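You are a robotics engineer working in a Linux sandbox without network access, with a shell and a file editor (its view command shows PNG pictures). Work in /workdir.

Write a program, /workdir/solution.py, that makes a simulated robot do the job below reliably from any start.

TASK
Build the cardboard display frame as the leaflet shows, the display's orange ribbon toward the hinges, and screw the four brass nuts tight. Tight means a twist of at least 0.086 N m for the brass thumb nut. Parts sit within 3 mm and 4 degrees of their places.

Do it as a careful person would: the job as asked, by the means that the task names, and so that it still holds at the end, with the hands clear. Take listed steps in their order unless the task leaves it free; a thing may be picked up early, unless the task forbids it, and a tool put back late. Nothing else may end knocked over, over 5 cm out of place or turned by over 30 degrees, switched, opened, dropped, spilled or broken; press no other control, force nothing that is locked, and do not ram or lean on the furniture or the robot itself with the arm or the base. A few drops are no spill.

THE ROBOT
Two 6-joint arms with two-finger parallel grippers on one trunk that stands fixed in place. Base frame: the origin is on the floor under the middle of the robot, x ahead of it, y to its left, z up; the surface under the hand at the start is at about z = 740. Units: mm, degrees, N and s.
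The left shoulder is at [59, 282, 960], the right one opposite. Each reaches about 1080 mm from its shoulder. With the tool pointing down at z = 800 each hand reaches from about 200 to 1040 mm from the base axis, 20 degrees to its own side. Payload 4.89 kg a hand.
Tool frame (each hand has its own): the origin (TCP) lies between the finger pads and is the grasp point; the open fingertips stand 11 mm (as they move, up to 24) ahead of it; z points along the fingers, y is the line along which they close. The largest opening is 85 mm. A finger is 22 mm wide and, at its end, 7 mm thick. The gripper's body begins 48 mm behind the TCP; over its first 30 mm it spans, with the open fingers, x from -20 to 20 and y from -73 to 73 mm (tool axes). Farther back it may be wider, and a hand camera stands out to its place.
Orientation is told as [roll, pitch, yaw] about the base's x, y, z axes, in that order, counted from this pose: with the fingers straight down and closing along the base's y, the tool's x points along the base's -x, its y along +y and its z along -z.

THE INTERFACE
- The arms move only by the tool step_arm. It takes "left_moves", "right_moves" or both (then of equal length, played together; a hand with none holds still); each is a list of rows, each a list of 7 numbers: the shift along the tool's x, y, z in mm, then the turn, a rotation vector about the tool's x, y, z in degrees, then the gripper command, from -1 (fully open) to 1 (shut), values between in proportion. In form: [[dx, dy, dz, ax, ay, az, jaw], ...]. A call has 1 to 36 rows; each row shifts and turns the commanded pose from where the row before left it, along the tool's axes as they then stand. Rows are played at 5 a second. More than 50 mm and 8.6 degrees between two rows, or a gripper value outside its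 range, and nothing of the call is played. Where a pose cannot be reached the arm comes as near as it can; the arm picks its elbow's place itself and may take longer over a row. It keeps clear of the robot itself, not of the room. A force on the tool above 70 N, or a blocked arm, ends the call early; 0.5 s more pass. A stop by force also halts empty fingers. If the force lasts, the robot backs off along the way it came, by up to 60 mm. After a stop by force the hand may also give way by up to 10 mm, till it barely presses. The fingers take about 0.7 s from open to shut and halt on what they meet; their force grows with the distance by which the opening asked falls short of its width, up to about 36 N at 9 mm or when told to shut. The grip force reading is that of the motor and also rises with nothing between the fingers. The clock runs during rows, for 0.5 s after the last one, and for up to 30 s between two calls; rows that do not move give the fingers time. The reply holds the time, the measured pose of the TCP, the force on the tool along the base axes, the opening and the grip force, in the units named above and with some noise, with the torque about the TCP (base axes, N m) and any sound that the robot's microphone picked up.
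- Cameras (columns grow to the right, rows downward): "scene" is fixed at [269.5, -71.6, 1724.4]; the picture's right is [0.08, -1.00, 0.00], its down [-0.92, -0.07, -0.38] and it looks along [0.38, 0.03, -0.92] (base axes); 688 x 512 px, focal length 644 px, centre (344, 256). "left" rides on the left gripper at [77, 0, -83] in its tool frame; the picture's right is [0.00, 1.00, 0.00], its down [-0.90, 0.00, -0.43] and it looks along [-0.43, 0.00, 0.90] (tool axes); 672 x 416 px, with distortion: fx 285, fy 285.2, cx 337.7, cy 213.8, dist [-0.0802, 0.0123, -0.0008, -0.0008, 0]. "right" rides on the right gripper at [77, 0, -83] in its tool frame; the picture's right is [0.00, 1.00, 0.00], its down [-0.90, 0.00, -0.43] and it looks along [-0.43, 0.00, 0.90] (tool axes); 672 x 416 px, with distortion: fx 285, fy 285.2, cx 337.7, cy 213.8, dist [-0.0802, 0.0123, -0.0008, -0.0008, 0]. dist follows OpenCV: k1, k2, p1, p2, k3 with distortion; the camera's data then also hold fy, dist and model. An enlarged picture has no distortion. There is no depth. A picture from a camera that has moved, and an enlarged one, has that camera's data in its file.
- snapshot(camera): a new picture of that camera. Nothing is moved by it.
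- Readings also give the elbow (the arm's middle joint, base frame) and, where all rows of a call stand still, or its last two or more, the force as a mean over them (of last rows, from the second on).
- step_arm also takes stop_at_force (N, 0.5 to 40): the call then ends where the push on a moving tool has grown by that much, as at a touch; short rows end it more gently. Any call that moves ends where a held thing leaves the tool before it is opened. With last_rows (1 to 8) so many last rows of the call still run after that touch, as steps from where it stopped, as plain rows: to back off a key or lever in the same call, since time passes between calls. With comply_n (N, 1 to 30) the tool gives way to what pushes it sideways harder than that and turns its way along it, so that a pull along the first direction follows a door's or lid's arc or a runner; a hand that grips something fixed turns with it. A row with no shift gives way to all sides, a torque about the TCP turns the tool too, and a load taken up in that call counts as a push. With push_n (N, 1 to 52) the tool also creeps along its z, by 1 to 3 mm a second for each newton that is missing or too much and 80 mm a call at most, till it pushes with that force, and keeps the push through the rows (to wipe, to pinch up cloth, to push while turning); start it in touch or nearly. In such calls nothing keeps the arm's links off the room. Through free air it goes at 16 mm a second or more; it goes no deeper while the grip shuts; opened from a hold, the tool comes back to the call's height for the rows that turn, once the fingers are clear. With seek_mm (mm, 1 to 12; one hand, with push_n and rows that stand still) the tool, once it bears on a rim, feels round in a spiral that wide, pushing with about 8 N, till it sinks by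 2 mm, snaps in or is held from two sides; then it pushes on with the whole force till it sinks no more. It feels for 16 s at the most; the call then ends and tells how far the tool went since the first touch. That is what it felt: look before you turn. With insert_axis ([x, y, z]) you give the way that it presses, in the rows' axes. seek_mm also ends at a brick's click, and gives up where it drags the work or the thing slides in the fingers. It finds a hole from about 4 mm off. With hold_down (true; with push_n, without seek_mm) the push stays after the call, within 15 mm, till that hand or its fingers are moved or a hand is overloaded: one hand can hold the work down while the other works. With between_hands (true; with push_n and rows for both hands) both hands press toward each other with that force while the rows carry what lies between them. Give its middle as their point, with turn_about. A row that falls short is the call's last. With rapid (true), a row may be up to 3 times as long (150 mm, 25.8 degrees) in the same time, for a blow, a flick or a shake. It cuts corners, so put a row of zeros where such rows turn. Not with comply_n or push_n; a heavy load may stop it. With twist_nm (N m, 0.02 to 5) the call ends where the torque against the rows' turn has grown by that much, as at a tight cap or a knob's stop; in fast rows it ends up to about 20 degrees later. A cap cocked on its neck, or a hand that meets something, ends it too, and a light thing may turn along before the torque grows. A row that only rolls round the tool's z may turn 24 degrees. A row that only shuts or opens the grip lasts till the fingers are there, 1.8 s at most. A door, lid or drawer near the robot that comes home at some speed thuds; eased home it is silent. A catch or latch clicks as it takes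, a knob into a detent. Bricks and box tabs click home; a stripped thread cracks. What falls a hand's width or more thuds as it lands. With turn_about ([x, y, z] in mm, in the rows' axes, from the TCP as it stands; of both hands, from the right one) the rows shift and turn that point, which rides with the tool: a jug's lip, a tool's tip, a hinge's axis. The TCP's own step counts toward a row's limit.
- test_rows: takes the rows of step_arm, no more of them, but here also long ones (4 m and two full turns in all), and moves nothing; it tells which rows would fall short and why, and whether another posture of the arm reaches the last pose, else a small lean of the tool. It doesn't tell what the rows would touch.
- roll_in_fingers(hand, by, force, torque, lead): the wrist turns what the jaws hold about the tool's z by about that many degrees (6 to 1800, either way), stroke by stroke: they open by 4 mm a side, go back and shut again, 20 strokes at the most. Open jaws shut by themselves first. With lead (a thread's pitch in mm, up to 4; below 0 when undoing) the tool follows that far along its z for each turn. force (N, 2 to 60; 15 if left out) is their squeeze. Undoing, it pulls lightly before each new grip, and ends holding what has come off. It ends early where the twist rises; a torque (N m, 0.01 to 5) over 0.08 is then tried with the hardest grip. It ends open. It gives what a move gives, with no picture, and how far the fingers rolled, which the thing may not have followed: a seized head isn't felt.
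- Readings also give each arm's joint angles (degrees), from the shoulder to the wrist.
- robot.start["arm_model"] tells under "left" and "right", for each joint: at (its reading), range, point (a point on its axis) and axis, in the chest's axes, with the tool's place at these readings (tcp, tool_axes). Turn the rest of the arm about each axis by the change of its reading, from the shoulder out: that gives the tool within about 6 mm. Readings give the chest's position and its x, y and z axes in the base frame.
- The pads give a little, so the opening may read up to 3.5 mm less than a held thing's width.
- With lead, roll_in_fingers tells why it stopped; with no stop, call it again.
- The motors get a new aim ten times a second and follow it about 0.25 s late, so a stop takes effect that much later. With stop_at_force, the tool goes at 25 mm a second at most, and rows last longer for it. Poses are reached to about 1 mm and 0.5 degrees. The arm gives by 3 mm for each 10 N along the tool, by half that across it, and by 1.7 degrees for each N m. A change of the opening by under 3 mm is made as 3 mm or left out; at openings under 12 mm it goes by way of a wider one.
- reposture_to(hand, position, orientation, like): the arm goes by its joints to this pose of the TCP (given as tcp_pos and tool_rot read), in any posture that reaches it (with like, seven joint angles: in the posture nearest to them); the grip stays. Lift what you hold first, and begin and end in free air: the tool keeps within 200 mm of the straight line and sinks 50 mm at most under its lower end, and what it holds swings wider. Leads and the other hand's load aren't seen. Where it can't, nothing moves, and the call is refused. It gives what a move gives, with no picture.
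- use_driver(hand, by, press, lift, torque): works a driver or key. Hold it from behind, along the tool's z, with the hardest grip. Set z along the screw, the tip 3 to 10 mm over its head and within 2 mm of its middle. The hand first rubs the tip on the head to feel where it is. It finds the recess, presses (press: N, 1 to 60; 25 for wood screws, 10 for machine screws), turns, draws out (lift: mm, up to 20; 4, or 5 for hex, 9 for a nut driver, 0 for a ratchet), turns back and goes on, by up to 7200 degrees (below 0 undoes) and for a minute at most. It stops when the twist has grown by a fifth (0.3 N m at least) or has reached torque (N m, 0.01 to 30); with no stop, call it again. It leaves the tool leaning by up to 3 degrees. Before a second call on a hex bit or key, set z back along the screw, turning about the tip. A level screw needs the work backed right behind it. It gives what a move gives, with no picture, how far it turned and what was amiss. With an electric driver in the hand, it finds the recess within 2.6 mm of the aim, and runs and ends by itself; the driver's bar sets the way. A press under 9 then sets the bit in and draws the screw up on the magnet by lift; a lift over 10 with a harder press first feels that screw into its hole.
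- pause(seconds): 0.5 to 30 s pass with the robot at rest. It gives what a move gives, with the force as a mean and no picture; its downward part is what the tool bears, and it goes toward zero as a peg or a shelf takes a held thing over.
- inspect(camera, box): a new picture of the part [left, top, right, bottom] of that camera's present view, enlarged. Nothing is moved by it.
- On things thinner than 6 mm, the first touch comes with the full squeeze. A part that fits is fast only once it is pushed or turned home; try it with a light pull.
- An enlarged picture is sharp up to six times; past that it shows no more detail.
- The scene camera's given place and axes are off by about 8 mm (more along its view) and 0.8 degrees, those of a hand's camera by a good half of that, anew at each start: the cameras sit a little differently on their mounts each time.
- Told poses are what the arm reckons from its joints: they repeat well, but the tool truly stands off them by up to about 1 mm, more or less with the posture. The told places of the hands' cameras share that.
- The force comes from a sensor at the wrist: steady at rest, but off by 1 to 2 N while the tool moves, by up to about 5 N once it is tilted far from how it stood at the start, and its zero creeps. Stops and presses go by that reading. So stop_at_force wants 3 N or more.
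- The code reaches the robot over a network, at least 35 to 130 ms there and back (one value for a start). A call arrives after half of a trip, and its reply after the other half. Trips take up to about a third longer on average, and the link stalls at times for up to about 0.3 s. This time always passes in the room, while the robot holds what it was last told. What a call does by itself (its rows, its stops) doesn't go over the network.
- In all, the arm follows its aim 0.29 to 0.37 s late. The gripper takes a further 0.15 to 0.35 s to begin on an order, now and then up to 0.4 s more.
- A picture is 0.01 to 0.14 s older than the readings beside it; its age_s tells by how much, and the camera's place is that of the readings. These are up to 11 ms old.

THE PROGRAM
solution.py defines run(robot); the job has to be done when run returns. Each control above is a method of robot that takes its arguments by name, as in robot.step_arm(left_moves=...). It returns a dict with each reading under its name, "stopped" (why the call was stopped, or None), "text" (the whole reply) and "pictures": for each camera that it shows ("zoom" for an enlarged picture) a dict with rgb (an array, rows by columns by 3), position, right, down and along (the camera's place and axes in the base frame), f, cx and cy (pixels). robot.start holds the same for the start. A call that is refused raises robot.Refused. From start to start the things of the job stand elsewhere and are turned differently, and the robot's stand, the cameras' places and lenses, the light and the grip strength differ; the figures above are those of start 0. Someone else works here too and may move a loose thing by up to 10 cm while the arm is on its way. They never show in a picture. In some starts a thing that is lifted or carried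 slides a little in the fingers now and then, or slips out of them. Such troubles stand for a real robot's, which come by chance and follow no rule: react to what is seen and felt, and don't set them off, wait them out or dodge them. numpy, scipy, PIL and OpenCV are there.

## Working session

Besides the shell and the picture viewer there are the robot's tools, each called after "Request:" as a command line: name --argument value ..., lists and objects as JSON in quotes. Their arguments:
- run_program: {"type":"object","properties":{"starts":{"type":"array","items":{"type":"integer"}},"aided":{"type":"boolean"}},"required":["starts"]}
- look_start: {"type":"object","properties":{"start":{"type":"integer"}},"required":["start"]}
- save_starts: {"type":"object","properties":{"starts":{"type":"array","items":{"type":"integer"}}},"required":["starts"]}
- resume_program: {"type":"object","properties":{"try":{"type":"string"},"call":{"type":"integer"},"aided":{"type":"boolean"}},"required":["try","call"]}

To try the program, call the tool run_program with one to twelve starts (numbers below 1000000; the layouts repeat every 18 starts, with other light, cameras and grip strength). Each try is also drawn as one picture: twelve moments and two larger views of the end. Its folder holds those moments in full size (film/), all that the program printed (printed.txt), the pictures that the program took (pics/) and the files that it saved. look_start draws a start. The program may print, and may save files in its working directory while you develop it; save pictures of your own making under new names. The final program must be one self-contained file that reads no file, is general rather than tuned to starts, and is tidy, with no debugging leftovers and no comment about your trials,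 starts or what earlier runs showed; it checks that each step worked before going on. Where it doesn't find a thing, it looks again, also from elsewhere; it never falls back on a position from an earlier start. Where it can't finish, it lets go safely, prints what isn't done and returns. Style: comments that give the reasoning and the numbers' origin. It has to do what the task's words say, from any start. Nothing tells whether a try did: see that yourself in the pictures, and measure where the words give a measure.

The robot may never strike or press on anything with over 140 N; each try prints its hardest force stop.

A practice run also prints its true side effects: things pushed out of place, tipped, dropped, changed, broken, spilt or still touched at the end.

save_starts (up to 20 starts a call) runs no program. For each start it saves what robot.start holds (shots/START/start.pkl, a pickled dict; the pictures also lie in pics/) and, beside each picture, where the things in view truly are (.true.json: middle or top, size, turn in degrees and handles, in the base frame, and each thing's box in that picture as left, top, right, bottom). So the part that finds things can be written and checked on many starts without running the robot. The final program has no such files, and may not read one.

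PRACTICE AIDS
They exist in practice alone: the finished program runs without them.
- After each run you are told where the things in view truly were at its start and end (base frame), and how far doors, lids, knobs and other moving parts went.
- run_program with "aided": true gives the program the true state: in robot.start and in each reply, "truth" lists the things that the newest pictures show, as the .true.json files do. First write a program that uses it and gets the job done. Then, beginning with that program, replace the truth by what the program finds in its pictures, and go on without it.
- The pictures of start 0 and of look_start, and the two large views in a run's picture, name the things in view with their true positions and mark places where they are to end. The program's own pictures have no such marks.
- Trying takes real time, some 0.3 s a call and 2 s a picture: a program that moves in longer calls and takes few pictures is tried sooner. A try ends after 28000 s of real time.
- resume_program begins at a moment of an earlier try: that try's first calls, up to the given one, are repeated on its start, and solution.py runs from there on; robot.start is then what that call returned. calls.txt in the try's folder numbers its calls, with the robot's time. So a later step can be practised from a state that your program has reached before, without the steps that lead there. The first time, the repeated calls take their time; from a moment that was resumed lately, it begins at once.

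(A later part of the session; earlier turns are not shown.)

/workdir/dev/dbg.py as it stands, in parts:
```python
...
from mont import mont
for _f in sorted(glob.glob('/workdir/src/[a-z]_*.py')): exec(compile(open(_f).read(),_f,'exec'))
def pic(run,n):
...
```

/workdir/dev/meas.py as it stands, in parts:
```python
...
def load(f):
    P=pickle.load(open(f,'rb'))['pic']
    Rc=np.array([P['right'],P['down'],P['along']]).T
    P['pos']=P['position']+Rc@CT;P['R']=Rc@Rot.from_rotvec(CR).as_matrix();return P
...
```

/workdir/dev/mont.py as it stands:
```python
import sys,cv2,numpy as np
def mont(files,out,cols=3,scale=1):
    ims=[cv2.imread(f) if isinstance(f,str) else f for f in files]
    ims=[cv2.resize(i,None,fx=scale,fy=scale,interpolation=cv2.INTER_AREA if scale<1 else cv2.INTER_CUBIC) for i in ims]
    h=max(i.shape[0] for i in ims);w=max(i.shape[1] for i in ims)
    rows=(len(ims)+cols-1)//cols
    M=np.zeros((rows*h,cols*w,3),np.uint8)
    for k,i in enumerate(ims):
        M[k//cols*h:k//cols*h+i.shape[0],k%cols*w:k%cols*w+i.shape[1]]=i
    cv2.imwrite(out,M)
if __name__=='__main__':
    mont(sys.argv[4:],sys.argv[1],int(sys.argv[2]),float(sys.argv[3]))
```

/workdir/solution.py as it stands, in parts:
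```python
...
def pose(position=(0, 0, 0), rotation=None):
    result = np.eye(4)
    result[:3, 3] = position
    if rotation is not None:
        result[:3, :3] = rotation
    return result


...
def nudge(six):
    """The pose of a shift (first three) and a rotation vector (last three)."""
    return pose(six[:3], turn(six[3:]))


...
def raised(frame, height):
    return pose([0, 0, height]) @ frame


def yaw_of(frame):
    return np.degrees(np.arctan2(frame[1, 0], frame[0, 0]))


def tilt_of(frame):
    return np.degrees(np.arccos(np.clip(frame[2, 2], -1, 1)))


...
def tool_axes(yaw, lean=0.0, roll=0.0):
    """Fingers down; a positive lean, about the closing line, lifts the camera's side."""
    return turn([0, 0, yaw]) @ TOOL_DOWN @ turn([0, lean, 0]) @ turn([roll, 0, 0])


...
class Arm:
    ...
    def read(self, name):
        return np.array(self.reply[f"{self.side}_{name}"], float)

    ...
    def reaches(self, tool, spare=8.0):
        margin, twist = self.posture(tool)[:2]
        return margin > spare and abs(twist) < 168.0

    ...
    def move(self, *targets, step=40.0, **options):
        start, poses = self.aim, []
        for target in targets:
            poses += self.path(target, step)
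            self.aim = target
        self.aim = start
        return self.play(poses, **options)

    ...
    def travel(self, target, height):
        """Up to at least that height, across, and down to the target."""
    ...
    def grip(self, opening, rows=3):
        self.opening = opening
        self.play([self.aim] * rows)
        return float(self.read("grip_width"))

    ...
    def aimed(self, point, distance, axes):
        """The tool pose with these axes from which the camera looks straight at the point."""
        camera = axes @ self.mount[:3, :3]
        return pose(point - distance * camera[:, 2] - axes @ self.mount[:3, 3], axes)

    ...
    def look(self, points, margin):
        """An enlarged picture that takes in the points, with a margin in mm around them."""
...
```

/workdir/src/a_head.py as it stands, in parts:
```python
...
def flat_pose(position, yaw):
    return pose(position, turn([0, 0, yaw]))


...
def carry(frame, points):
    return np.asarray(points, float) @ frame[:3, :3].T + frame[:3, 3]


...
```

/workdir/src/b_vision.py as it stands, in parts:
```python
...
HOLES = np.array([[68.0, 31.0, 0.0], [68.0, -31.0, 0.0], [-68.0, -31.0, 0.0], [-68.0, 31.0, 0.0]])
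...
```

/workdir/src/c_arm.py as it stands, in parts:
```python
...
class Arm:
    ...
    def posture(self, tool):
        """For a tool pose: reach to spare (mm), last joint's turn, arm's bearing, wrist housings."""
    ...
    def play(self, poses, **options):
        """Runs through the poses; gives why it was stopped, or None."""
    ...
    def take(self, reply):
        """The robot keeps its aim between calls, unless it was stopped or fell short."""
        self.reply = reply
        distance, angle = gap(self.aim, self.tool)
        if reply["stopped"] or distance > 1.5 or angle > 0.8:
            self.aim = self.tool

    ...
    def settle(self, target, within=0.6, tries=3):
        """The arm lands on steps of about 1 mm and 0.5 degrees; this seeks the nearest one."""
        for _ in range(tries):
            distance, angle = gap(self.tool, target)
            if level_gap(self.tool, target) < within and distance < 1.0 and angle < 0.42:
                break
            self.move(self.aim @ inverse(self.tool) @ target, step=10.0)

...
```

```bash
cd /workdir; ls runs/006_start4 runs/006_start4/film; tail -20 runs/006_start4/printed.txt; tail -12 runs/006_start4/calls.txt; ls shots/4 shots/4/pics; cat shots/4/pics/*scene.true.json | head -80
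```

```text
runs/006_start4:
calls.txt
film
film.png
pics
printed.txt
solution.py

runs/006_start4/film:
00_0s.png
01_13s.png
02_34s.png
03_46s.png
04_58s.png
05_70s.png
06_87s.png
07_98s.png
08_111s.png
09_124s.png
10_148s.png
11_164s.png
   final [ 0.3   0.03 -1.79] yaw -0.22 tilt 0.55
===== green bezel
locate white frame 0.89 [624.12 -71.11 760.29] yaw -43.90 tilt 0.54
studs 0.89 [624.25 -70.84 745.96] yaw -43.73 tilt 0.00  vs top [-0.23  0.32  1.67] yaw 0.17 tilt 0.00
locate green bezel 0.87 [592.3  136.68 754.52] yaw -48.14 tilt 0.11
locate green bezel 0.86 [591.94 136.7  755.17] yaw -48.11 tilt 0.07
down | right t 142.8 [591.0, 137.4, 762.8] [-0.1, 0.0, -47.8] F [-0.2, 0.2, 1.1] T [-0.03, -0.03, 0.0] w 85.2 0.0 stop None []
grip | right t 144.8 [591.0, 137.4, 763.0] [-0.1, 0.0, -47.8] F [0.6, 0.5, 1.6] T [-0.06, 0.08, 0.0] w 78.0 18.0 stop None []
lift | right t 146.1 [590.9, 137.6, 798.0] [-0.1, 0.0, -47.8] F [0.0, -0.2, 0.6] T [0.02, 0.0, -0.01] w 78.0 17.1 stop None []
   held 0.86 [-0.66 -0.95  7.65] yaw -179.61 tilt 179.92 one view [-0.73 -1.    7.72] yaw -179.54 tilt 179.94
   held 0.88 [-0.7  -0.85  7.61] yaw -179.57 tilt 179.91 one view [-0.76 -0.81  7.62] yaw -179.60 tilt 179.84
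   err [-0.26 -0.32 13.63] yaw 0.20 tilt 0.15
insert | right t 153.2 [623.8, -69.6, 776.5] [0.2, 0.0, -43.1] F [-0.4, -0.5, 1.2] T [0.07, -0.06, 0.01] w 78.0 17.6 stop None []
locate green bezel 0.79 [625.03 -70.46 768.73] yaw -43.42 tilt 0.21
   err [0.29 0.81 2.77] yaw 0.30 tilt 0.21
open | right t 155.2 [623.8, -69.7, 776.7] [-0.1, 0.5, -43.1] F [-0.4, 0.2, 0.7] T [-0.03, -0.05, 0.01] w 85.2 0.0 stop None []
locate green bezel 0.73 [624.75 -70.76 764.43] yaw -43.39 tilt 0.03
   final [ 0.3   0.41 -1.53] yaw 0.34 tilt 0.02
locate green bezel 0.75 [624.93 -70.8  764.08] yaw -43.37 tilt 0.07
studs 0.77 [624.63 -70.82 746.55] yaw -43.72 tilt 0.00  vs top [-0.23 -0.22  2.47] yaw -0.35 tilt 0.00
182 155.2 s step_arm
183 156.6 s step_arm
184 156.7 s inspect
185 158.0 s step_arm
186 158.9 s step_arm
187 158.9 s inspect
188 159.1 s inspect
189 159.1 s inspect
190 159.2 s inspect
191 159.2 s inspect
192 162.8 s step_arm
193 163.6 s step_arm
shots/4:
pics
start.pkl

shots/4/pics:
000_left.json
000_left.png
000_left.true.json
000_right.json
000_right.png
000_right.true.json
000_scene.json
000_scene.png
000_scene.true.json
{"time_s": 0.0, "things": [{"name": "oak back plate", "centre": [628.0, -64.0, 756.0], "size": [154.0, 96.0, 32.0], "yaw": -44.0, "tilt": 0, "foot_top_z": [740.0, 772.0], "box": [339, 205, 443, 290]}, {"name": "brown spacer sheet", "centre": [426.0, -8.0, 754.0], "size": [154.0, 78.0, 4.0], "yaw": -47.0, "tilt": 0, "foot_top_z": [752.0, 756.0], "box": [215, 199, 319, 286]}, {"name": "brown spacer sheet", "centre": [837.0, -128.0, 754.0], "size": [154.0, 78.0, 4.0], "yaw": -41.0, "tilt": 0, "foot_top_z": [752.0, 756.0], "box": [473, 205, 578, 287]}, {"name": "white frame sheet", "centre": [766.0, -211.0, 754.0], "size": [154.0, 78.0, 4.0], "yaw": -42.0, "tilt": 0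, "foot_top_z": [752.0, 756.0], "box": [447, 263, 555, 349]}, {"name": "white frame sheet", "centre": [509.0, 65.0, 754.0], "size": [154.0, 78.0, 4.0], "yaw": -47.0, "tilt": 0, "foot_top_z": [752.0, 756.0], "box": [253, 147, 355, 232]}, {"name": "green bezel sheet", "centre": [591.0, 138.0, 754.0], "size": [154.0, 78.0, 4.0], "yaw": -48.0, "tilt": 0, "foot_top_z": [752.0, 756.0], "box": [289, 101, 390, 179]}, {"name": "display panel", "centre": [725.0, 6.0, 747.0], "size": [120.0, 48.0, 14.0], "yaw": -54.0, "tilt": 0, "foot_top_z": [740.0, 754.0], "box": [400, 158, 474, 222]}, {"name": "brass thumb nut", "centre": [479.0, -165.0, 746.0], "size": [16.0, 16.0, 12.0], "yaw": -100.0, "tilt": 0, "foot_top_z": [740.0, 752.0], "box": [317, 320, 327, 330]}, {"name": "brass thumb nut", "centre": [394.0, -105.0, 746.0], "size": [16.0, 16.0, 12.0], "yaw": -57.0, "tilt": 0, "foot_top_z": [740.0, 752.0], "box": [257, 299, 267, 309]}, {"name": "brass thumb nut", "centre": [712.0, -272.0, 746.0], "size": [16.0, 16.0, 12.0], "yaw": -60.0, "tilt": 0, "foot_top_z": [740.0, 752.0], "box": [475, 346, 486, 356]}, {"name": "brass thumb nut", "centre": [624.0, -311.0, 746.0], "size": [16.0, 16.0, 12.0], "yaw": -87.0, "tilt": 0, "foot_top_z": [740.0, 752.0], "box": [430, 385, 440, 395]}, {"name": "sheet rest", "centre": [509.0, 65.0, 746.0], "size": [124.0, 300.0, 12.0], "yaw": -48.0, "tilt": 0, "foot_top_z": [740.0, 752.0], "box": [250, 114, 361, 283]}, {"name": "frame leaflet", "centre": [826.0, 136.0, 873.0], "size": [420.0, 193.0, 265.0], "yaw": -46.0, "tilt": 0, "foot_top_z": [740.0, 1005.0], "box": [338, 0, 665, 211]}, {"name": "mailer left front ear", "centre": [833.0, -496.0, 741.0], "handles": [[822.0, -480.0, 741.0]], "moves": "turns", "axis": [0.71, 0.71, 0.0], "pivot": [849.0, -515.0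, 741.0], "now": -0.0, "shut_open": [90.0, 0.0], "box": [579, 448, 622, 499]}, {"name": "mailer left inner wall", "centre": [839.0, -379.0, 741.0], "handles": [[822.0, -362.0, 741.0]], "moves": "turns", "axis": [0.71, 0.71, 0.0], "pivot": [860.0, -401.0, 741.0], "now": 0.0, "shut_open": [90.0, 0.0], "box": [546, 358, 609, 437]}, {"name": "mailer left wall top", "centre": [863.0, -403.0, 741.0], "moves": "turns", "axis": [0.71, 0.71, 0.0], "pivot": [865.0, -406.0, 741.0], "now": 0.0, "shut_open": [90.0, 0.0], "box": [581, 376, 613, 438]}]}
```

View /workdir/start0/pics/000_scene.png

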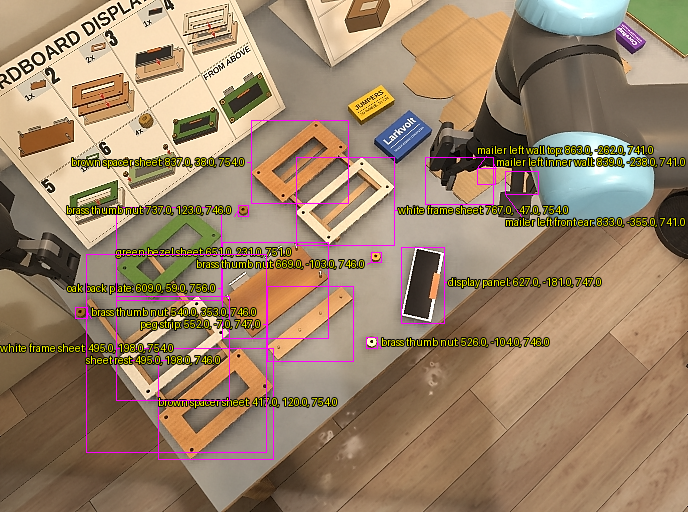

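```bash
cd /workdir; cat > dev/mkres.py <<'EOF'
"""usage: mkres.py start exp.py  -> solution.py with the start's static data embedded (for resume experiments)"""
import sys,pickle,glob,numpy as np
n=int(sys.argv[1])%18
S=pickle.load(open(f'/workdir/shots/{n}/start.pkl','rb'))
def conv(x):
    if isinstance(x,dict): return {k:conv(v) for k,v in x.items() if k not in('rgb','text','truth')}
    if isinstance(x,np.ndarray): return x.tolist()
    if isinstance(x,(list,tuple)): return [conv(v) for v in x]
    if isinstance(x,np.generic): return x.item()
    return x
src=''.join(open(f).read() for f in sorted(glob.glob('/workdir/src/[a-z]_*.py')))
src+='\nSTART0='+repr(conv(S))+'\n'+open('/workdir/dev/common.py').read()+open(sys.argv[2]).read()
open('/workdir/solution.py','w').write(src)
EOF
cat > dev/common.py <<'EOF'

def fmt(T): return '%s yaw %.2f tilt %.2f'%(T[:3,3].round(2),yaw_of(T),tilt_of(T))
def show(arm,m,text=False):
    L=arm.reply;h=arm.side
    print(m,'|',h,'t',L['t'],L[h+'_tcp_pos'],L[h+'_tool_rot'],'F',L[h+'_wrist_force'],'T',L[h+'_wrist_torque'],'w',L[h+'_grip_width'],L[h+'_grip_force'],'stop',str(L['stopped'])[:200],[v for k,v in L.items() if 'sound' in k or 'hear' in k])
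    if text: print('    TEXT',[l for l in L['text'].split('\n') if not l.startswith(('left_','right_','chest','t:'))])
class Shim:
    def __init__(s,robot):
        s._r=robot;s.start=dict(START0)
        for k,p in s.start['pictures'].items(): p['rgb']=np.zeros((512,688,3) if k=='scene' else (416,672,3),np.uint8)
    def __getattr__(s,k): return getattr(s._r,k)
def resumed_arms(robot):
    sh=Shim(robot)
    arms=[Arm(sh,'left'),Arm(sh,'right')]
    rep=robot.start if 'left_tcp_pos' in robot.start else robot.pause(seconds=0.5)
    for a in arms:
        a.reply=rep;a.aim=a.tool;a.opening=float(np.clip(a.read('grip_width'),0,85))
    return arms
EOF
cat > dev/e4.py <<'EOF'
def run(robot):
    L,R=resumed_arms(robot)
    R.correction=nudge(np.array([-2.41,-5.58,-5.23,-0.3,-0.47,0.15]))
    arm=R;arm.opening=40
    for nut in [(479,-165),(712,-272)]:
        p=np.array([*nut,752.])
        for yaw,lean,d in [(-44,0,200),(46,0,160),(-134,0,160),(-44,25,160),(-44,-20,170)]:
            T=arm.aimed(p,d,tool_axes(yaw,lean))
            if not arm.reaches(T): print('skip',yaw,lean);continue
            arm.travel(T,800);arm.look([p],14)
        arm.travel(pose(p+[0,0,45],tool_axes(-44)),800);arm.look([p],14);show(arm,'above')
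    arm.move(pose(p+[0,0,30],tool_axes(-44)));arm.look([p],14)
    arm.move(pose(p+[0,0,-12+3+24.4],tool_axes(-44)),step=3,stop_at_force=5);show(arm,'down');arm.look([p],14)
    arm.grip(10,5);show(arm,'grip');arm.look([p],14)
    arm.move(raised(arm.aim,50));show(arm,'lift');arm.look([p+[0,0,50]],14)
EOF
python dev/mkres.py 4 dev/e4.py; python -c "
import pickle;S=pickle.load(open('shots/4/start.pkl','rb'));print(S.keys());print(S['text'])"
```

```text
dict_keys(['stopped', 'text', 't', 'left_tcp_pos', 'left_tool_rot', 'left_wrist_force', 'left_wrist_torque', 'left_grip_width', 'left_grip_force', 'left_joint angles', 'left_elbow', 'right_tcp_pos', 'right_tool_rot', 'right_wrist_force', 'right_wrist_torque', 'right_grip_width', 'right_grip_force', 'right_joint angles', 'right_elbow', 'chest position', 'chest axes', 'pictures', 'arm_model'])
t: 0.0
left_tcp_pos: [539.4, 152.7, 979.0]
left_tool_rot: [0.0, 0.0, 0.0]
left_wrist_force: [0.0, 0.0, 0.0]
left_wrist_torque: [0.0, 0.0, 0.0]
left_grip_width: 85.2
left_grip_force: 0.1
left_joint angles: [15.0, 9.9, 0.0, 103.7, 113.7, 90.0, 15.0]
left_elbow: [128.9, 393.8, 1379.1]
right_tcp_pos: [626.8, -446.1, 1028.9]
right_tool_rot: [0.0, 0.0, 0.0]
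right_wrist_force: [0.0, 0.0, 0.0]
right_wrist_torque: [0.0, 0.0, 0.0]
right_grip_width: 85.2
right_grip_force: 0.1
right_joint angles: [-16.3, 10.1, 0.0, 95.8, 105.9, 90.0, -16.3]
right_elbow: [133.0, -434.1, 1378.0]
chest position: [-0.1, -0.1, 960.1]
chest axes: [[1.0, 0.0, 0.0], [0.0, 1.0, 0.0], [0.0, 0.0, 1.0]]
```

Request:
resume_program --try "006_start4" --call 193 --aided true

```text
start 4: the program ran to its end; ended at 209 s after 36 calls; force stops 0; side effects: frame back nut is still touched; picture: runs/007_start4/film.png
truly, at the start (base frame, mm): oak back plate middle [628.0, -64.0, 756.0], turned -44.0 degrees; brown spacer sheet middle [426.0, -8.0, 754.0], turned -47.0 degrees; brown spacer sheet middle [837.0, -128.0, 754.0], turned -41.0 degrees; white frame sheet middle [766.0, -211.0, 754.0], turned -42.0 degrees; white frame sheet middle [509.0, 65.0, 754.0], turned -47.0 degrees; green bezel sheet middle [591.0, 138.0, 754.0], turned -48.0 degrees; display panel middle [725.0, 6.0, 747.0], turned -54.0 degrees; brass thumb nut middle [479.0, -165.0, 746.0], turned -100.0 degrees; brass thumb nut middle [394.0, -105.0, 746.0], turned -57.0 degrees; brass thumb nut middle [712.0, -272.0, 746.0], turned -60.0 degrees; brass thumb nut middle [624.0, -311.0, 746.0], turned -87.0 degrees; sheet rest middle [509.0, 65.0, 746.0], turned -48.0 degrees; frame leaflet middle [826.0, 136.0, 873.0], turned -46.0 degrees; mailer left front ear middle [833.0, -496.0, 741.0], turned to -0.0 degrees (shut 90.0, open 0.0); mailer left inner wall middle [839.0, -379.0, 741.0], turned to 0.0 degrees (shut 90.0, open 0.0); mailer left wall top middle [863.0, -403.0, 741.0], turned to 0.0 degrees (shut 90.0, open 0.0)
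truly, at the end (base frame, mm): oak back plate middle [629.0, -64.0, 756.0], turned -43.0 degrees; brown spacer sheet middle [624.0, -69.0, 749.0], turned -44.0 degrees; brown spacer sheet middle [624.0, -70.0, 752.0], turned -43.0 degrees; white frame sheet middle [623.0, -70.0, 759.0], turned -44.0 degrees; white frame sheet middle [624.0, -69.0, 756.0], turned -44.0 degrees; green bezel sheet middle [624.0, -69.0, 763.0], turned -43.0 degrees; display panel middle [624.0, -70.0, 754.0], turned -43.0 degrees; brass thumb nut middle [479.0, -165.0, 746.0], turned -100.0 degrees; brass thumb nut middle [394.0, -105.0, 746.0], turned -57.0 degrees; brass thumb nut middle [712.0, -271.0, 796.0], turned -60.0 degrees; brass thumb nut middle [624.0, -311.0, 746.0], turned -87.0 degrees; sheet rest middle [801.0, -170.0, 746.0], turned -40.0 degrees; mailer left inner wall middle [839.0, -379.0, 741.0], turned to 0.0 degrees (shut 90.0, open 0.0); computer box middle [902.0, -280.0, 748.0], turned -42.0 degrees; mailer left wall top middle [863.0, -403.0, 741.0], turned to 0.0 degrees (shut 90.0, open 0.0); peg strip middle [552.0, -148.0, 747.0], turned -45.0 degrees
truly, parts that move: mailer left front ear turns from 90 (shut) to 0 (open) degrees: -0 at the start, -0 to -0 on the way, -0 at the end; mailer left inner wall turns from 90 (shut) to 0 (open) degrees: 0 at the start, 0 to 0 on the way, 0 at the end; mailer left wall top turns from 90 (shut) to 0 (open) degrees: 0 at the start, 0 to 0 on the way, 0 at the end; door turns from 0 (shut) to 100 (open) degrees: 0 at the start, 0 to 0 on the way, 0 at the end; mailer left outer wall turns from 90 (shut) to 0 (open) degrees: -0 at the start, -0 to -0 on the way, -0 at the end
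above | right t 184.0 [478.4, -165.6, 796.9] [0.0, -0.2, -43.9] F [0.0, -0.3, 1.1] T [0.04, 0.0, 0.0] w 39.6 0.0 stop None []
above | right t 202.4 [712.1, -272.4, 797.8] [0.3, 0.0, -44.1] F [-0.1, -0.2, 1.1] T [0.03, -0.02, 0.01] w 39.6 0.0 stop None []
down | right t 205.1 [712.5, -272.1, 768.4] [0.3, 0.0, -44.1] F [0.2, -0.1, 0.8] T [0.01, 0.02, 0.01] w 39.6 0.1 stop None []
grip | right t 207.4 [712.5, -272.1, 768.3] [0.3, 0.0, -44.1] F [0.3, -0.4, 1.0] T [0.04, 0.04, 0.01] w 15.6 19.0 stop None []
lift | right t 208.6 [712.7, -272.4, 817.6] [0.3, 0.0, -44.1] F [-0.1, 0.0, 0.6] T [-0.01, 0.0, 0.0] w 15.6 19.6 stop None []
```

```bash
cd /workdir; ls runs/007_start4/pics | head -50; cat runs/007_start4/calls.txt | tail -5; python dev/mont.py view/a.png 4 0.6 $(ls runs/007_start4/pics/*zoom.png)
```

```text
222_zoom.json
222_zoom.png
224_zoom.json
224_zoom.png
227_zoom.json
227_zoom.png
230_zoom.json
230_zoom.png
232_zoom.json
232_zoom.png
235_zoom.json
235_zoom.png
239_zoom.json
239_zoom.png
241_zoom.json
241_zoom.png
243_zoom.json
243_zoom.png
246_zoom.json
246_zoom.png
248_zoom.json
248_zoom.png
250_zoom.json
250_zoom.png
252_zoom.json
252_zoom.png
254_zoom.json
254_zoom.png
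256_zoom.json
256_zoom.png
258_zoom.json
258_zoom.png
225 205.2 s inspect
226 207.4 s step_arm
227 207.5 s inspect
228 208.6 s step_arm
229 208.7 s inspect
```

View /workdir/view/a.png

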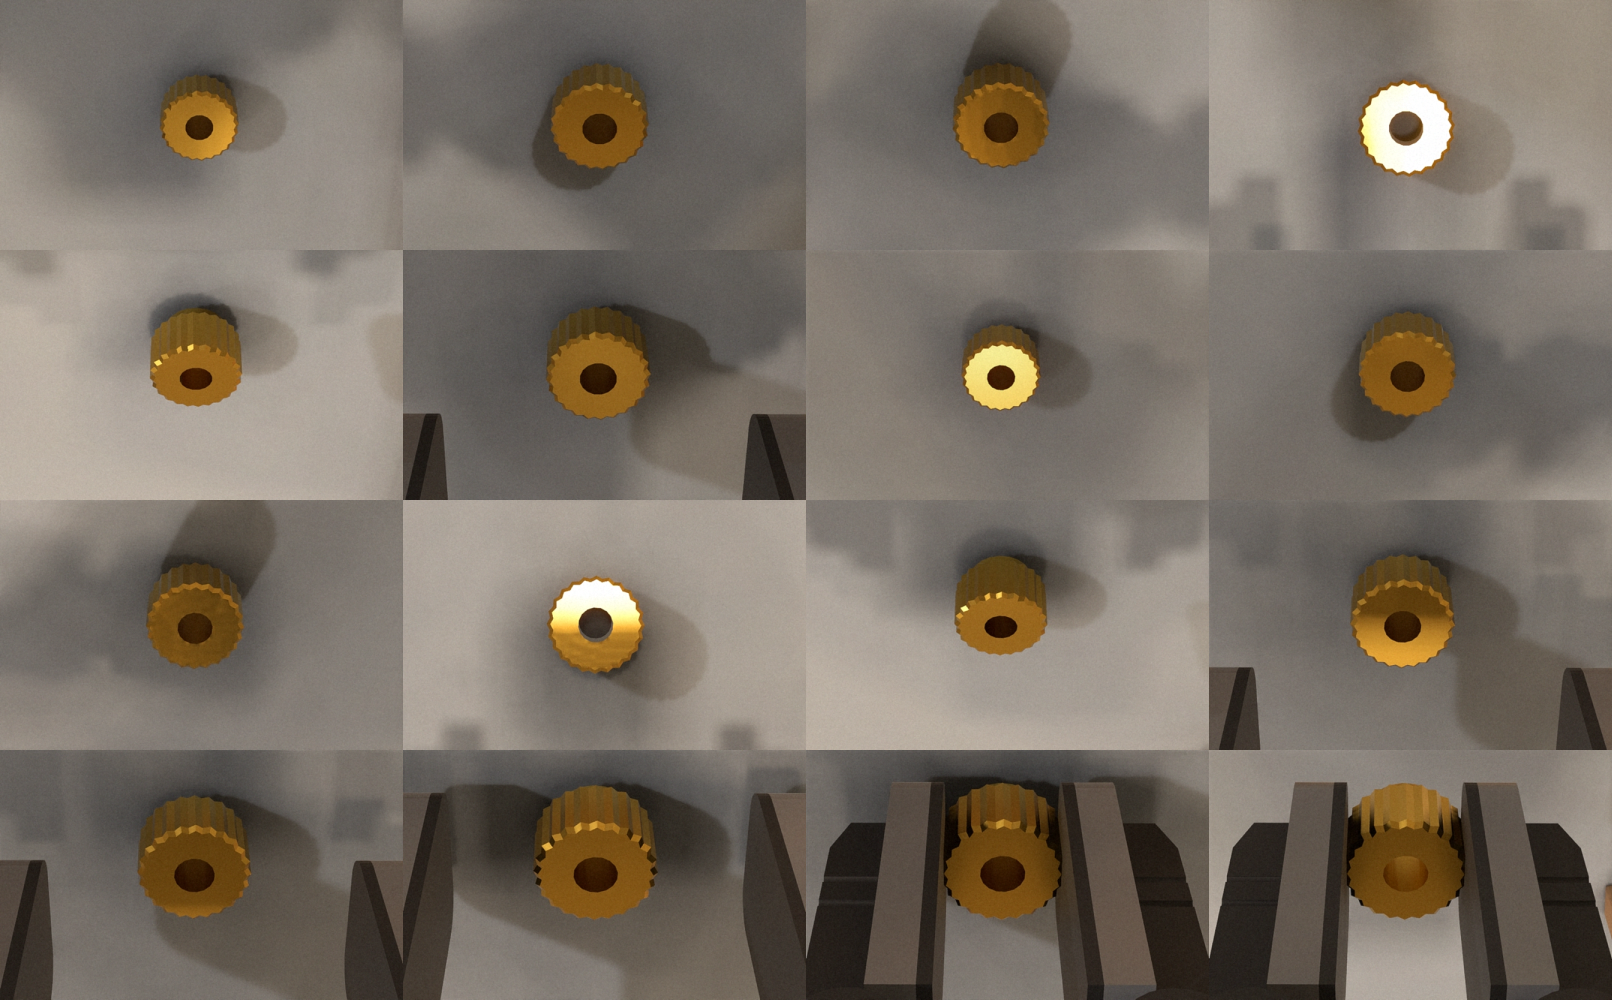

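```bash
cd /workdir; cat > dev/e5.py <<'EOF'
def run(robot):
    L,R=resumed_arms(robot)
    R.correction=nudge(np.array([-2.41,-5.58,-5.23,-0.3,-0.47,0.15]))
    arm=R;arm.opening=10
    plate=flat_pose([624.4,-70.85,746.2],-43.7)
    s=carry(plate,HOLES[1])
    bottom=768.4-740  # TCP above nut bottom
    T=pose(s+[0,0,26+bottom+3],tool_axes(-44))
    arm.travel(T,830);arm.settle(T);show(arm,'over');arm.look([s+[0,0,30]],20)
    arm.move(raised(arm.aim,-9),step=1,stop_at_force=4);show(arm,'touch',True);arm.look([s+[0,0,30]],20)
    arm.play([arm.aim]*5,push_n=5);show(arm,'push',True);arm.look([s+[0,0,30]],20)
    for k in range(4):
        arm.take(robot.roll_in_fingers(hand='right',by=1080,force=15,torque=0.12,lead=0.8));show(arm,'roll',True)
        arm.aim=arm.tool
        arm.look([s+[0,0,30]],20)
        print([ (t['name'],t['centre'],t['yaw']) for t in arm.reply.get('truth',[]) if 'nut' in t['name'] or 'oak' in t['name']])
EOF
python dev/mkres.py 4 dev/e5.py
```

```text
(no output)
```

Request:
resume_program --try "007_start4" --call 229 --aided true

```text
start 4: the program ran to its end; ended at 454 s after 14 calls; force stops 0; side effects: parcel computer was pushed out of place; frame pegs was pushed out of place; picture: runs/008_start4/film.png
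truly, at the start (base frame, mm): oak back plate middle [628.0, -64.0, 756.0], turned -44.0 degrees; brown spacer sheet middle [426.0, -8.0, 754.0], turned -47.0 degrees; brown spacer sheet middle [837.0, -128.0, 754.0], turned -41.0 degrees; white frame sheet middle [766.0, -211.0, 754.0], turned -42.0 degrees; white frame sheet middle [509.0, 65.0, 754.0], turned -47.0 degrees; green bezel sheet middle [591.0, 138.0, 754.0], turned -48.0 degrees; display panel middle [725.0, 6.0, 747.0], turned -54.0 degrees; brass thumb nut middle [479.0, -165.0, 746.0], turned -100.0 degrees; brass thumb nut middle [394.0, -105.0, 746.0], turned -57.0 degrees; brass thumb nut middle [712.0, -272.0, 746.0], turned -60.0 degrees; brass thumb nut middle [624.0, -311.0, 746.0], turned -87.0 degrees; sheet rest middle [509.0, 65.0, 746.0], turned -48.0 degrees; frame leaflet middle [826.0, 136.0, 873.0], turned -46.0 degrees; mailer left front ear middle [833.0, -496.0, 741.0], turned to -0.0 degrees (shut 90.0, open 0.0); mailer left inner wall middle [839.0, -379.0, 741.0], turned to 0.0 degrees (shut 90.0, open 0.0); mailer left wall top middle [863.0, -403.0, 741.0], turned to 0.0 degrees (shut 90.0, open 0.0)
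truly, at the end (base frame, mm): oak back plate middle [653.0, -219.0, 756.0], turned 117.0 degrees; brown spacer sheet middle [659.0, -215.0, 749.0], turned 117.0 degrees; brown spacer sheet middle [660.0, -215.0, 752.0], turned 117.0 degrees; white frame sheet middle [660.0, -215.0, 759.0], turned 117.0 degrees; white frame sheet middle [659.0, -215.0, 756.0], turned 117.0 degrees; green bezel sheet middle [659.0, -215.0, 763.0], turned 117.0 degrees; display panel middle [659.0, -215.0, 754.0], turned 117.0 degrees; brass thumb nut middle [479.0, -165.0, 746.0], turned -100.0 degrees; brass thumb nut middle [394.0, -105.0, 746.0], turned -57.0 degrees; brass thumb nut middle [656.0, -140.0, 771.0], turned 74.0 degrees; brass thumb nut middle [624.0, -311.0, 746.0], turned -87.0 degrees; peg strip middle [543.0, -1.0, 747.0], turned 31.0 degrees; sheet rest middle [819.0, -295.0, 746.0], turned -38.0 degrees; sheet rest middle [502.0, 72.0, 746.0], turned -53.0 degrees; frame leaflet middle [826.0, 136.0, 873.0], turned -46.0 degrees; jumper box middle [970.0, -227.0, 748.0], turned -41.0 degrees
truly, parts that move: mailer left front ear turns from 90 (shut) to 0 (open) degrees: -0 at the start, -0 to -0 on the way, -0 at the end; mailer left inner wall turns from 90 (shut) to 0 (open) degrees: 0 at the start, 0 to 0 on the way, 0 at the end; mailer left wall top turns from 90 (shut) to 0 (open) degrees: 0 at the start, 0 to 0 on the way, 0 at the end; door turns from 0 (shut) to 100 (open) degrees: 0 at the start, 0 to 0 on the way, 0 at the end; mailer left outer wall turns from 90 (shut) to 0 (open) degrees: -0 at the start, -0 to -0 on the way, -0 at the end
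e commanded pose now lies on the row's line, as far along as the tool got []
    TEXT ["right joints allow a turn about the tool's z of: [110.0, -230.0]", "stopped in row 9 (right hand): the force on the tool changed by as much as was asked; the commanded pose now lies on the row's line, as far along as the tool got"]
push | right t 214.7 [652.4, -140.0, 797.4] [-0.2, 0.1, -44.1] F [-1.3, -1.3, 6.2] T [0.12, 0.0, 0.01] w 15.6 18.8 stop None []
    TEXT ["right joints allow a turn about the tool's z of: [110.0, -230.0]"]
roll | right t 278.3 [651.7, -140.6, 796.0] [-0.2, 0.7, -133.9] F [-1.1, 0.0, 0.6] T [-0.01, -0.15, 0.01] w 24.8 0.1 stop None []
    TEXT ['fingers rolled: 990.0', 'strokes: 7']
[('oak back plate', [629.0, -65.0, 756.0], -44.0), ('brass thumb nut', [479.0, -165.0, 746.0], -100.0), ('brass thumb nut', [394.0, -105.0, 746.0], -57.0), ('brass thumb nut', [651.0, -140.0, 773.0], 31.0), ('brass thumb nut', [624.0, -311.0, 746.0], -87.0)]
roll | right t 339.7 [651.3, -140.7, 793.9] [0.3, 0.4, -133.8] F [-0.5, -0.6, 0.2] T [0.07, -0.08, -0.01] w 24.8 0.1 stop None []
    TEXT ['fingers rolled: 900.0', 'strokes: 6']
[('oak back plate', [630.0, -65.0, 756.0], -44.0), ('brass thumb nut', [479.0, -165.0, 746.0], -100.0), ('brass thumb nut', [394.0, -105.0, 746.0], -57.0), ('brass thumb nut', [652.0, -140.0, 771.0], -149.0), ('brass thumb nut', [624.0, -311.0, 746.0], -87.0)]
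roll | right t 399.1 [653.2, -140.8, 793.1] [0.2, -1.2, 33.0] F [-0.2, -0.4, 0.7] T [0.03, -0.03, 0.0] w 24.8 0.0 stop the twist at the wrist rose to the torque asked for []
    TEXT ['fingers rolled: 368.0', 'strokes: 7', 'stopped: the twist at the wrist rose to the torque asked for']
[('oak back plate', [719.0, -184.0, 756.0], 176.0), ('brass thumb nut', [479.0, -165.0, 746.0], -100.0), ('brass thumb nut', [394.0, -105.0, 746.0], -57.0), ('brass thumb nut', [654.0, -140.0, 771.0], 138.0), ('brass thumb nut', [624.0, -311.0, 746.0], -87.0)]
roll | right t 453.5 [653.6, -141.1, 793.1] [0.7, -0.9, -1.9] F [-0.5, -0.4, 0.3] T [0.04, -0.07, 0.01] w 24.8 0.0 stop the twist at the wrist rose to the torque asked for []
    TEXT ['fingers rolled: 393.0', 'strokes: 7', 'stopped: the twist at the wrist rose to the torque asked for']
[('oak back plate', [653.0, -219.0, 756.0], 117.0), ('brass thumb nut', [479.0, -165.0, 746.0], -100.0), ('brass thumb nut', [394.0, -105.0, 746.0], -57.0), ('brass thumb nut', [656.0, -140.0, 771.0], 74.0), ('brass thumb nut', [624.0, -311.0, 746.0], -87.0)]
```

```bash
cd /workdir; cat runs/008_start4/printed.txt | cut -c1-400; python dev/mont.py view/a.png 4 0.6 $(ls runs/008_start4/pics/*zoom.png)
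```

```text
over | right t 210.6 [652.3, -140.1, 803.7] [-0.2, 0.1, -44.1] F [0.2, -0.3, 0.8] T [0.03, 0.03, 0.01] w 15.6 18.8 stop None []
touch | right t 213.0 [652.4, -140.0, 797.5] [-0.2, 0.1, -44.1] F [-0.3, -0.8, 1.5] T [0.11, -0.05, 0.01] w 15.6 18.7 stop stopped in row 9 (right hand): the force on the tool changed by as much as was asked; the commanded pose now lies on the row's line, as far along as the tool got []
    TEXT ["right joints allow a turn about the tool's z of: [110.0, -230.0]", "stopped in row 9 (right hand): the force on the tool changed by as much as was asked; the commanded pose now lies on the row's line, as far along as the tool got"]
push | right t 214.7 [652.4, -140.0, 797.4] [-0.2, 0.1, -44.1] F [-1.3, -1.3, 6.2] T [0.12, 0.0, 0.01] w 15.6 18.8 stop None []
    TEXT ["right joints allow a turn about the tool's z of: [110.0, -230.0]"]
roll | right t 278.3 [651.7, -140.6, 796.0] [-0.2, 0.7, -133.9] F [-1.1, 0.0, 0.6] T [-0.01, -0.15, 0.01] w 24.8 0.1 stop None []
    TEXT ['fingers rolled: 990.0', 'strokes: 7']
[('oak back plate', [629.0, -65.0, 756.0], -44.0), ('brass thumb nut', [479.0, -165.0, 746.0], -100.0), ('brass thumb nut', [394.0, -105.0, 746.0], -57.0), ('brass thumb nut', [651.0, -140.0, 773.0], 31.0), ('brass thumb nut', [624.0, -311.0, 746.0], -87.0)]
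roll | right t 339.7 [651.3, -140.7, 793.9] [0.3, 0.4, -133.8] F [-0.5, -0.6, 0.2] T [0.07, -0.08, -0.01] w 24.8 0.1 stop None []
    TEXT ['fingers rolled: 900.0', 'strokes: 6']
[('oak back plate', [630.0, -65.0, 756.0], -44.0), ('brass thumb nut', [479.0, -165.0, 746.0], -100.0), ('brass thumb nut', [394.0, -105.0, 746.0], -57.0), ('brass thumb nut', [652.0, -140.0, 771.0], -149.0), ('brass thumb nut', [624.0, -311.0, 746.0], -87.0)]
roll | right t 399.1 [653.2, -140.8, 793.1] [0.2, -1.2, 33.0] F [-0.2, -0.4, 0.7] T [0.03, -0.03, 0.0] w 24.8 0.0 stop the twist at the wrist rose to the torque asked for []
    TEXT ['fingers rolled: 368.0', 'strokes: 7', 'stopped: the twist at the wrist rose to the torque asked for']
[('oak back plate', [719.0, -184.0, 756.0], 176.0), ('brass thumb nut', [479.0, -165.0, 746.0], -100.0), ('brass thumb nut', [394.0, -105.0, 746.0], -57.0), ('brass thumb nut', [654.0, -140.0, 771.0], 138.0), ('brass thumb nut', [624.0, -311.0, 746.0], -87.0)]
roll | right t 453.5 [653.6, -141.1, 793.1] [0.7, -0.9, -1.9] F [-0.5, -0.4, 0.3] T [0.04, -0.07, 0.01] w 24.8 0.0 stop the twist at the wrist rose to the torque asked for []
    TEXT ['fingers rolled: 393.0', 'strokes: 7', 'stopped: the twist at the wrist rose to the torque asked for']
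[('oak back plate', [653.0, -219.0, 756.0], 117.0), ('brass thumb nut', [479.0, -165.0, 746.0], -100.0), ('brass thumb nut', [394.0, -105.0, 746.0], -57.0), ('brass thumb nut', [656.0, -140.0, 771.0], 74.0), ('brass thumb nut', [624.0, -311.0, 746.0], -87.0)]
```

View /workdir/view/a.png

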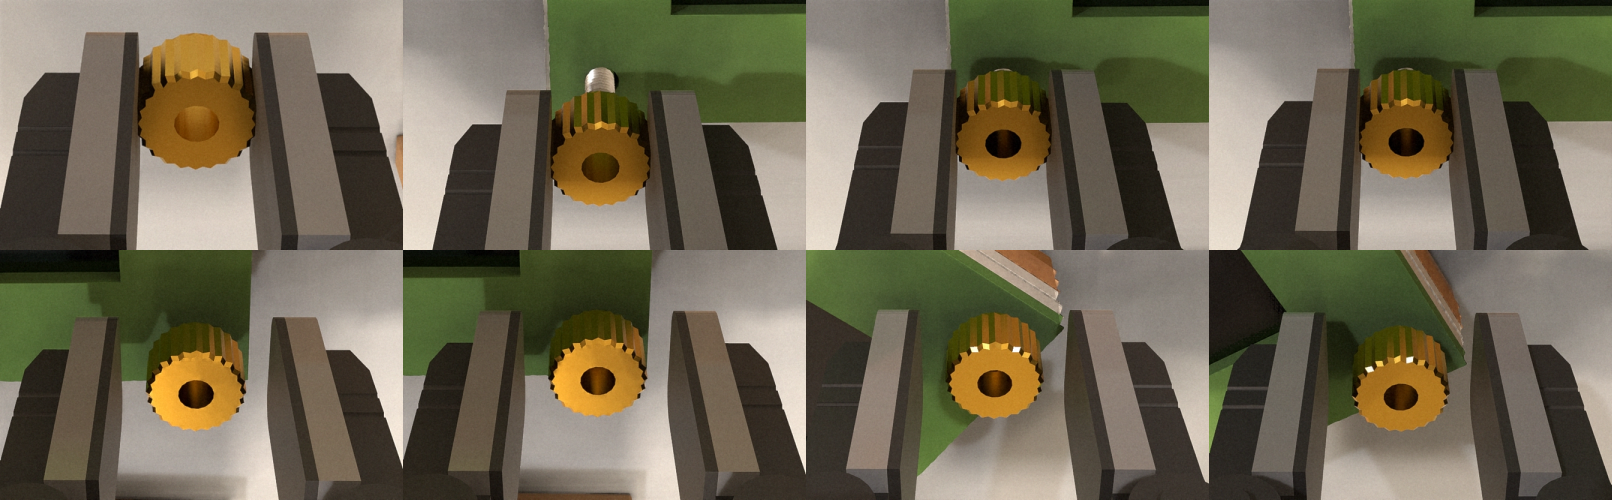

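View /workdir/runs/008_start4/film.png

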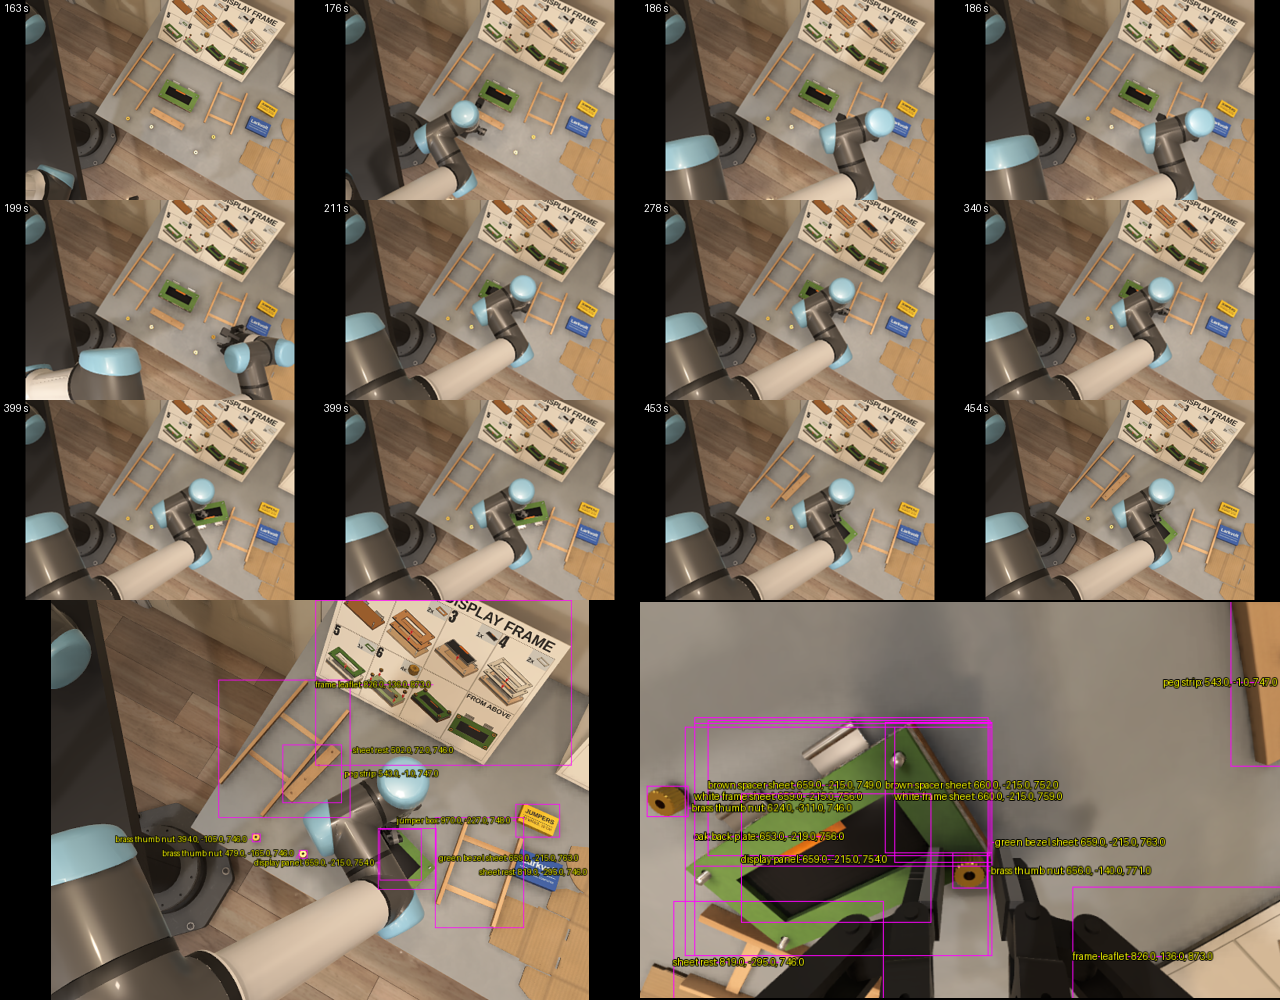

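```bash
cd /workdir; ls -la --time-style=full-iso runs/008_start4 runs/008_start4/pics | head -40; cat runs/008_start4/calls.txt | tail -16; cat > dev/e6.py <<'EOF'
def tru(robot,arm,s):
    r=robot.inspect(camera=arm.side,box=[200,100,480,300])
    print('   ',[ (t['name'][:9],t['centre'],t['yaw']) for t in r.get('truth',[]) if ('nut' in t['name'] and abs(t['centre'][0]-s[0])<20 and abs(t['centre'][1]-s[1])<20) or 'oak' in t['name']])
def run(robot):
    L,R=resumed_arms(robot)
    R.correction=nudge(np.array([-2.41,-5.58,-5.23,-0.3,-0.47,0.15]))
    arm=R;arm.opening=10
    plate=flat_pose([624.4,-70.85,746.2],-43.7)
    s=carry(plate,HOLES[1])
    bottom=768.4-740  # TCP above nut bottom
    T=pose(s+[0,0,26+bottom+3],tool_axes(-44+200))
    print(arm.posture(T))
    T=pose(s+[0,0,26+bottom+3],tool_axes(-44-90+180))
    arm.travel(T,830);arm.settle(T);show(arm,'over',True);arm.look([s+[0,0,30]],20)
    arm.move(raised(arm.aim,-9),step=1,stop_at_force=4);show(arm,'touch',True)
    # holder
    L.opening=0
    tip=carry(plate,[-66,0,18])
    for yaw in (-43.7,136.3):
        ax=tool_axes(yaw,40);print(yaw,ax[:,2],L.posture(pose(tip-24*ax[:,2],ax)))
    ax=tool_axes(136.3,40)
    if ax[:,2]@plate[:3,0]<0: ax=tool_axes(-43.7,40)
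    H=pose(tip-24.3*ax[:,2]+[0,0,7+8],ax)
    L.travel(H,900);show(L,'L over',True);L.look([tip],60);robot.snapshot(camera='scene')
    L.move(raised(L.aim,-15),step=2,stop_at_force=4);show(L,'L touch',True)
    try:
        L.play([L.aim]*8,push_n=10,hold_down=True,insert_axis=[float(v) for v in -ax[2]]);show(L,'L push',True)
    except robot.Refused as e: print('refused',e)
    L.look([tip],60)
    tru(robot,R,s)
    for k in range(4):
        arm.take(robot.roll_in_fingers(hand='right',by=1080,force=15,torque=0.06,lead=0.8));show(arm,'roll',True)
        L.reply=arm.reply;show(L,'L')
        arm.aim=arm.tool
        tru(robot,R,s)
        if arm.reply['stopped']: break
EOF
python dev/mkres.py 4 dev/e6.py
```

```text
runs/008_start4:
total 1356
drwxr-xr-x 4 agent agent    4096 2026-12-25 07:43:35.089111728 +0000 .
drwxr-xr-x 9 agent agent    4096 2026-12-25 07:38:13.649126163 +0000 ..
-rw-r--r-- 1 agent agent    4789 1970-01-01 00:00:00.000000000 +0000 calls.txt
drwxr-xr-x 2 agent agent    4096 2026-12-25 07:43:35.077111728 +0000 film
-rw-r--r-- 1 agent agent 1325237 1970-01-01 00:00:00.000000000 +0000 film.png
drwxr-xr-x 2 agent agent    4096 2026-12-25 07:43:24.879387670 +0000 pics
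-rw-r--r-- 1 agent agent    2839 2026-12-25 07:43:24.909112185 +0000 printed.txt
-rw-r--r-- 1 agent agent   28938 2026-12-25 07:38:13.653410946 +0000 solution.py

runs/008_start4/pics:
total 3424
drwxr-xr-x 2 agent agent   4096 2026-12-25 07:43:24.879387670 +0000 .
drwxr-xr-x 4 agent agent   4096 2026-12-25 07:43:35.089111728 +0000 ..
-rw-r--r-- 1 agent agent    197 1970-01-01 00:00:00.000000000 +0000 259_zoom.json
-rw-r--r-- 1 agent agent 428157 1970-01-01 00:00:00.000000000 +0000 259_zoom.png
-rw-r--r-- 1 agent agent    196 1970-01-01 00:00:00.000000000 +0000 262_zoom.json
-rw-r--r-- 1 agent agent 428796 1970-01-01 00:00:00.000000000 +0000 262_zoom.png
-rw-r--r-- 1 agent agent    197 1970-01-01 00:00:00.000000000 +0000 264_zoom.json
-rw-r--r-- 1 agent agent 427319 1970-01-01 00:00:00.000000000 +0000 264_zoom.png
-rw-r--r-- 1 agent agent    198 1970-01-01 00:00:00.000000000 +0000 266_zoom.json
-rw-r--r-- 1 agent agent 427836 1970-01-01 00:00:00.000000000 +0000 266_zoom.png
-rw-r--r-- 1 agent agent    200 1970-01-01 00:00:00.000000000 +0000 269_zoom.json
-rw-r--r-- 1 agent agent 429951 1970-01-01 00:00:00.000000000 +0000 269_zoom.png
-rw-r--r-- 1 agent agent    200 1970-01-01 00:00:00.000000000 +0000 272_zoom.json
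-rw-r--r-- 1 agent agent 430248 1970-01-01 00:00:00.000000000 +0000 272_zoom.png
-rw-r--r-- 1 agent agent    197 1970-01-01 00:00:00.000000000 +0000 275_zoom.json
-rw-r--r-- 1 agent agent 439197 1970-01-01 00:00:00.000000000 +0000 275_zoom.png
-rw-r--r-- 1 agent agent    198 1970-01-01 00:00:00.000000000 +0000 278_zoom.json
-rw-r--r-- 1 agent agent 436896 1970-01-01 00:00:00.000000000 +0000 278_zoom.png
228 208.6 s step_arm
229 208.7 s inspect
230 210.6 s step_arm
231 210.6 s inspect
232 213.0 s step_arm
233 213.0 s inspect
234 214.7 s step_arm
235 214.8 s inspect
236 278.3 s roll_in_fingers
237 278.3 s inspect
238 339.7 s roll_in_fingers
239 339.7 s inspect
240 399.1 s roll_in_fingers
241 399.2 s inspect
242 453.5 s roll_in_fingers
243 453.5 s inspect
```

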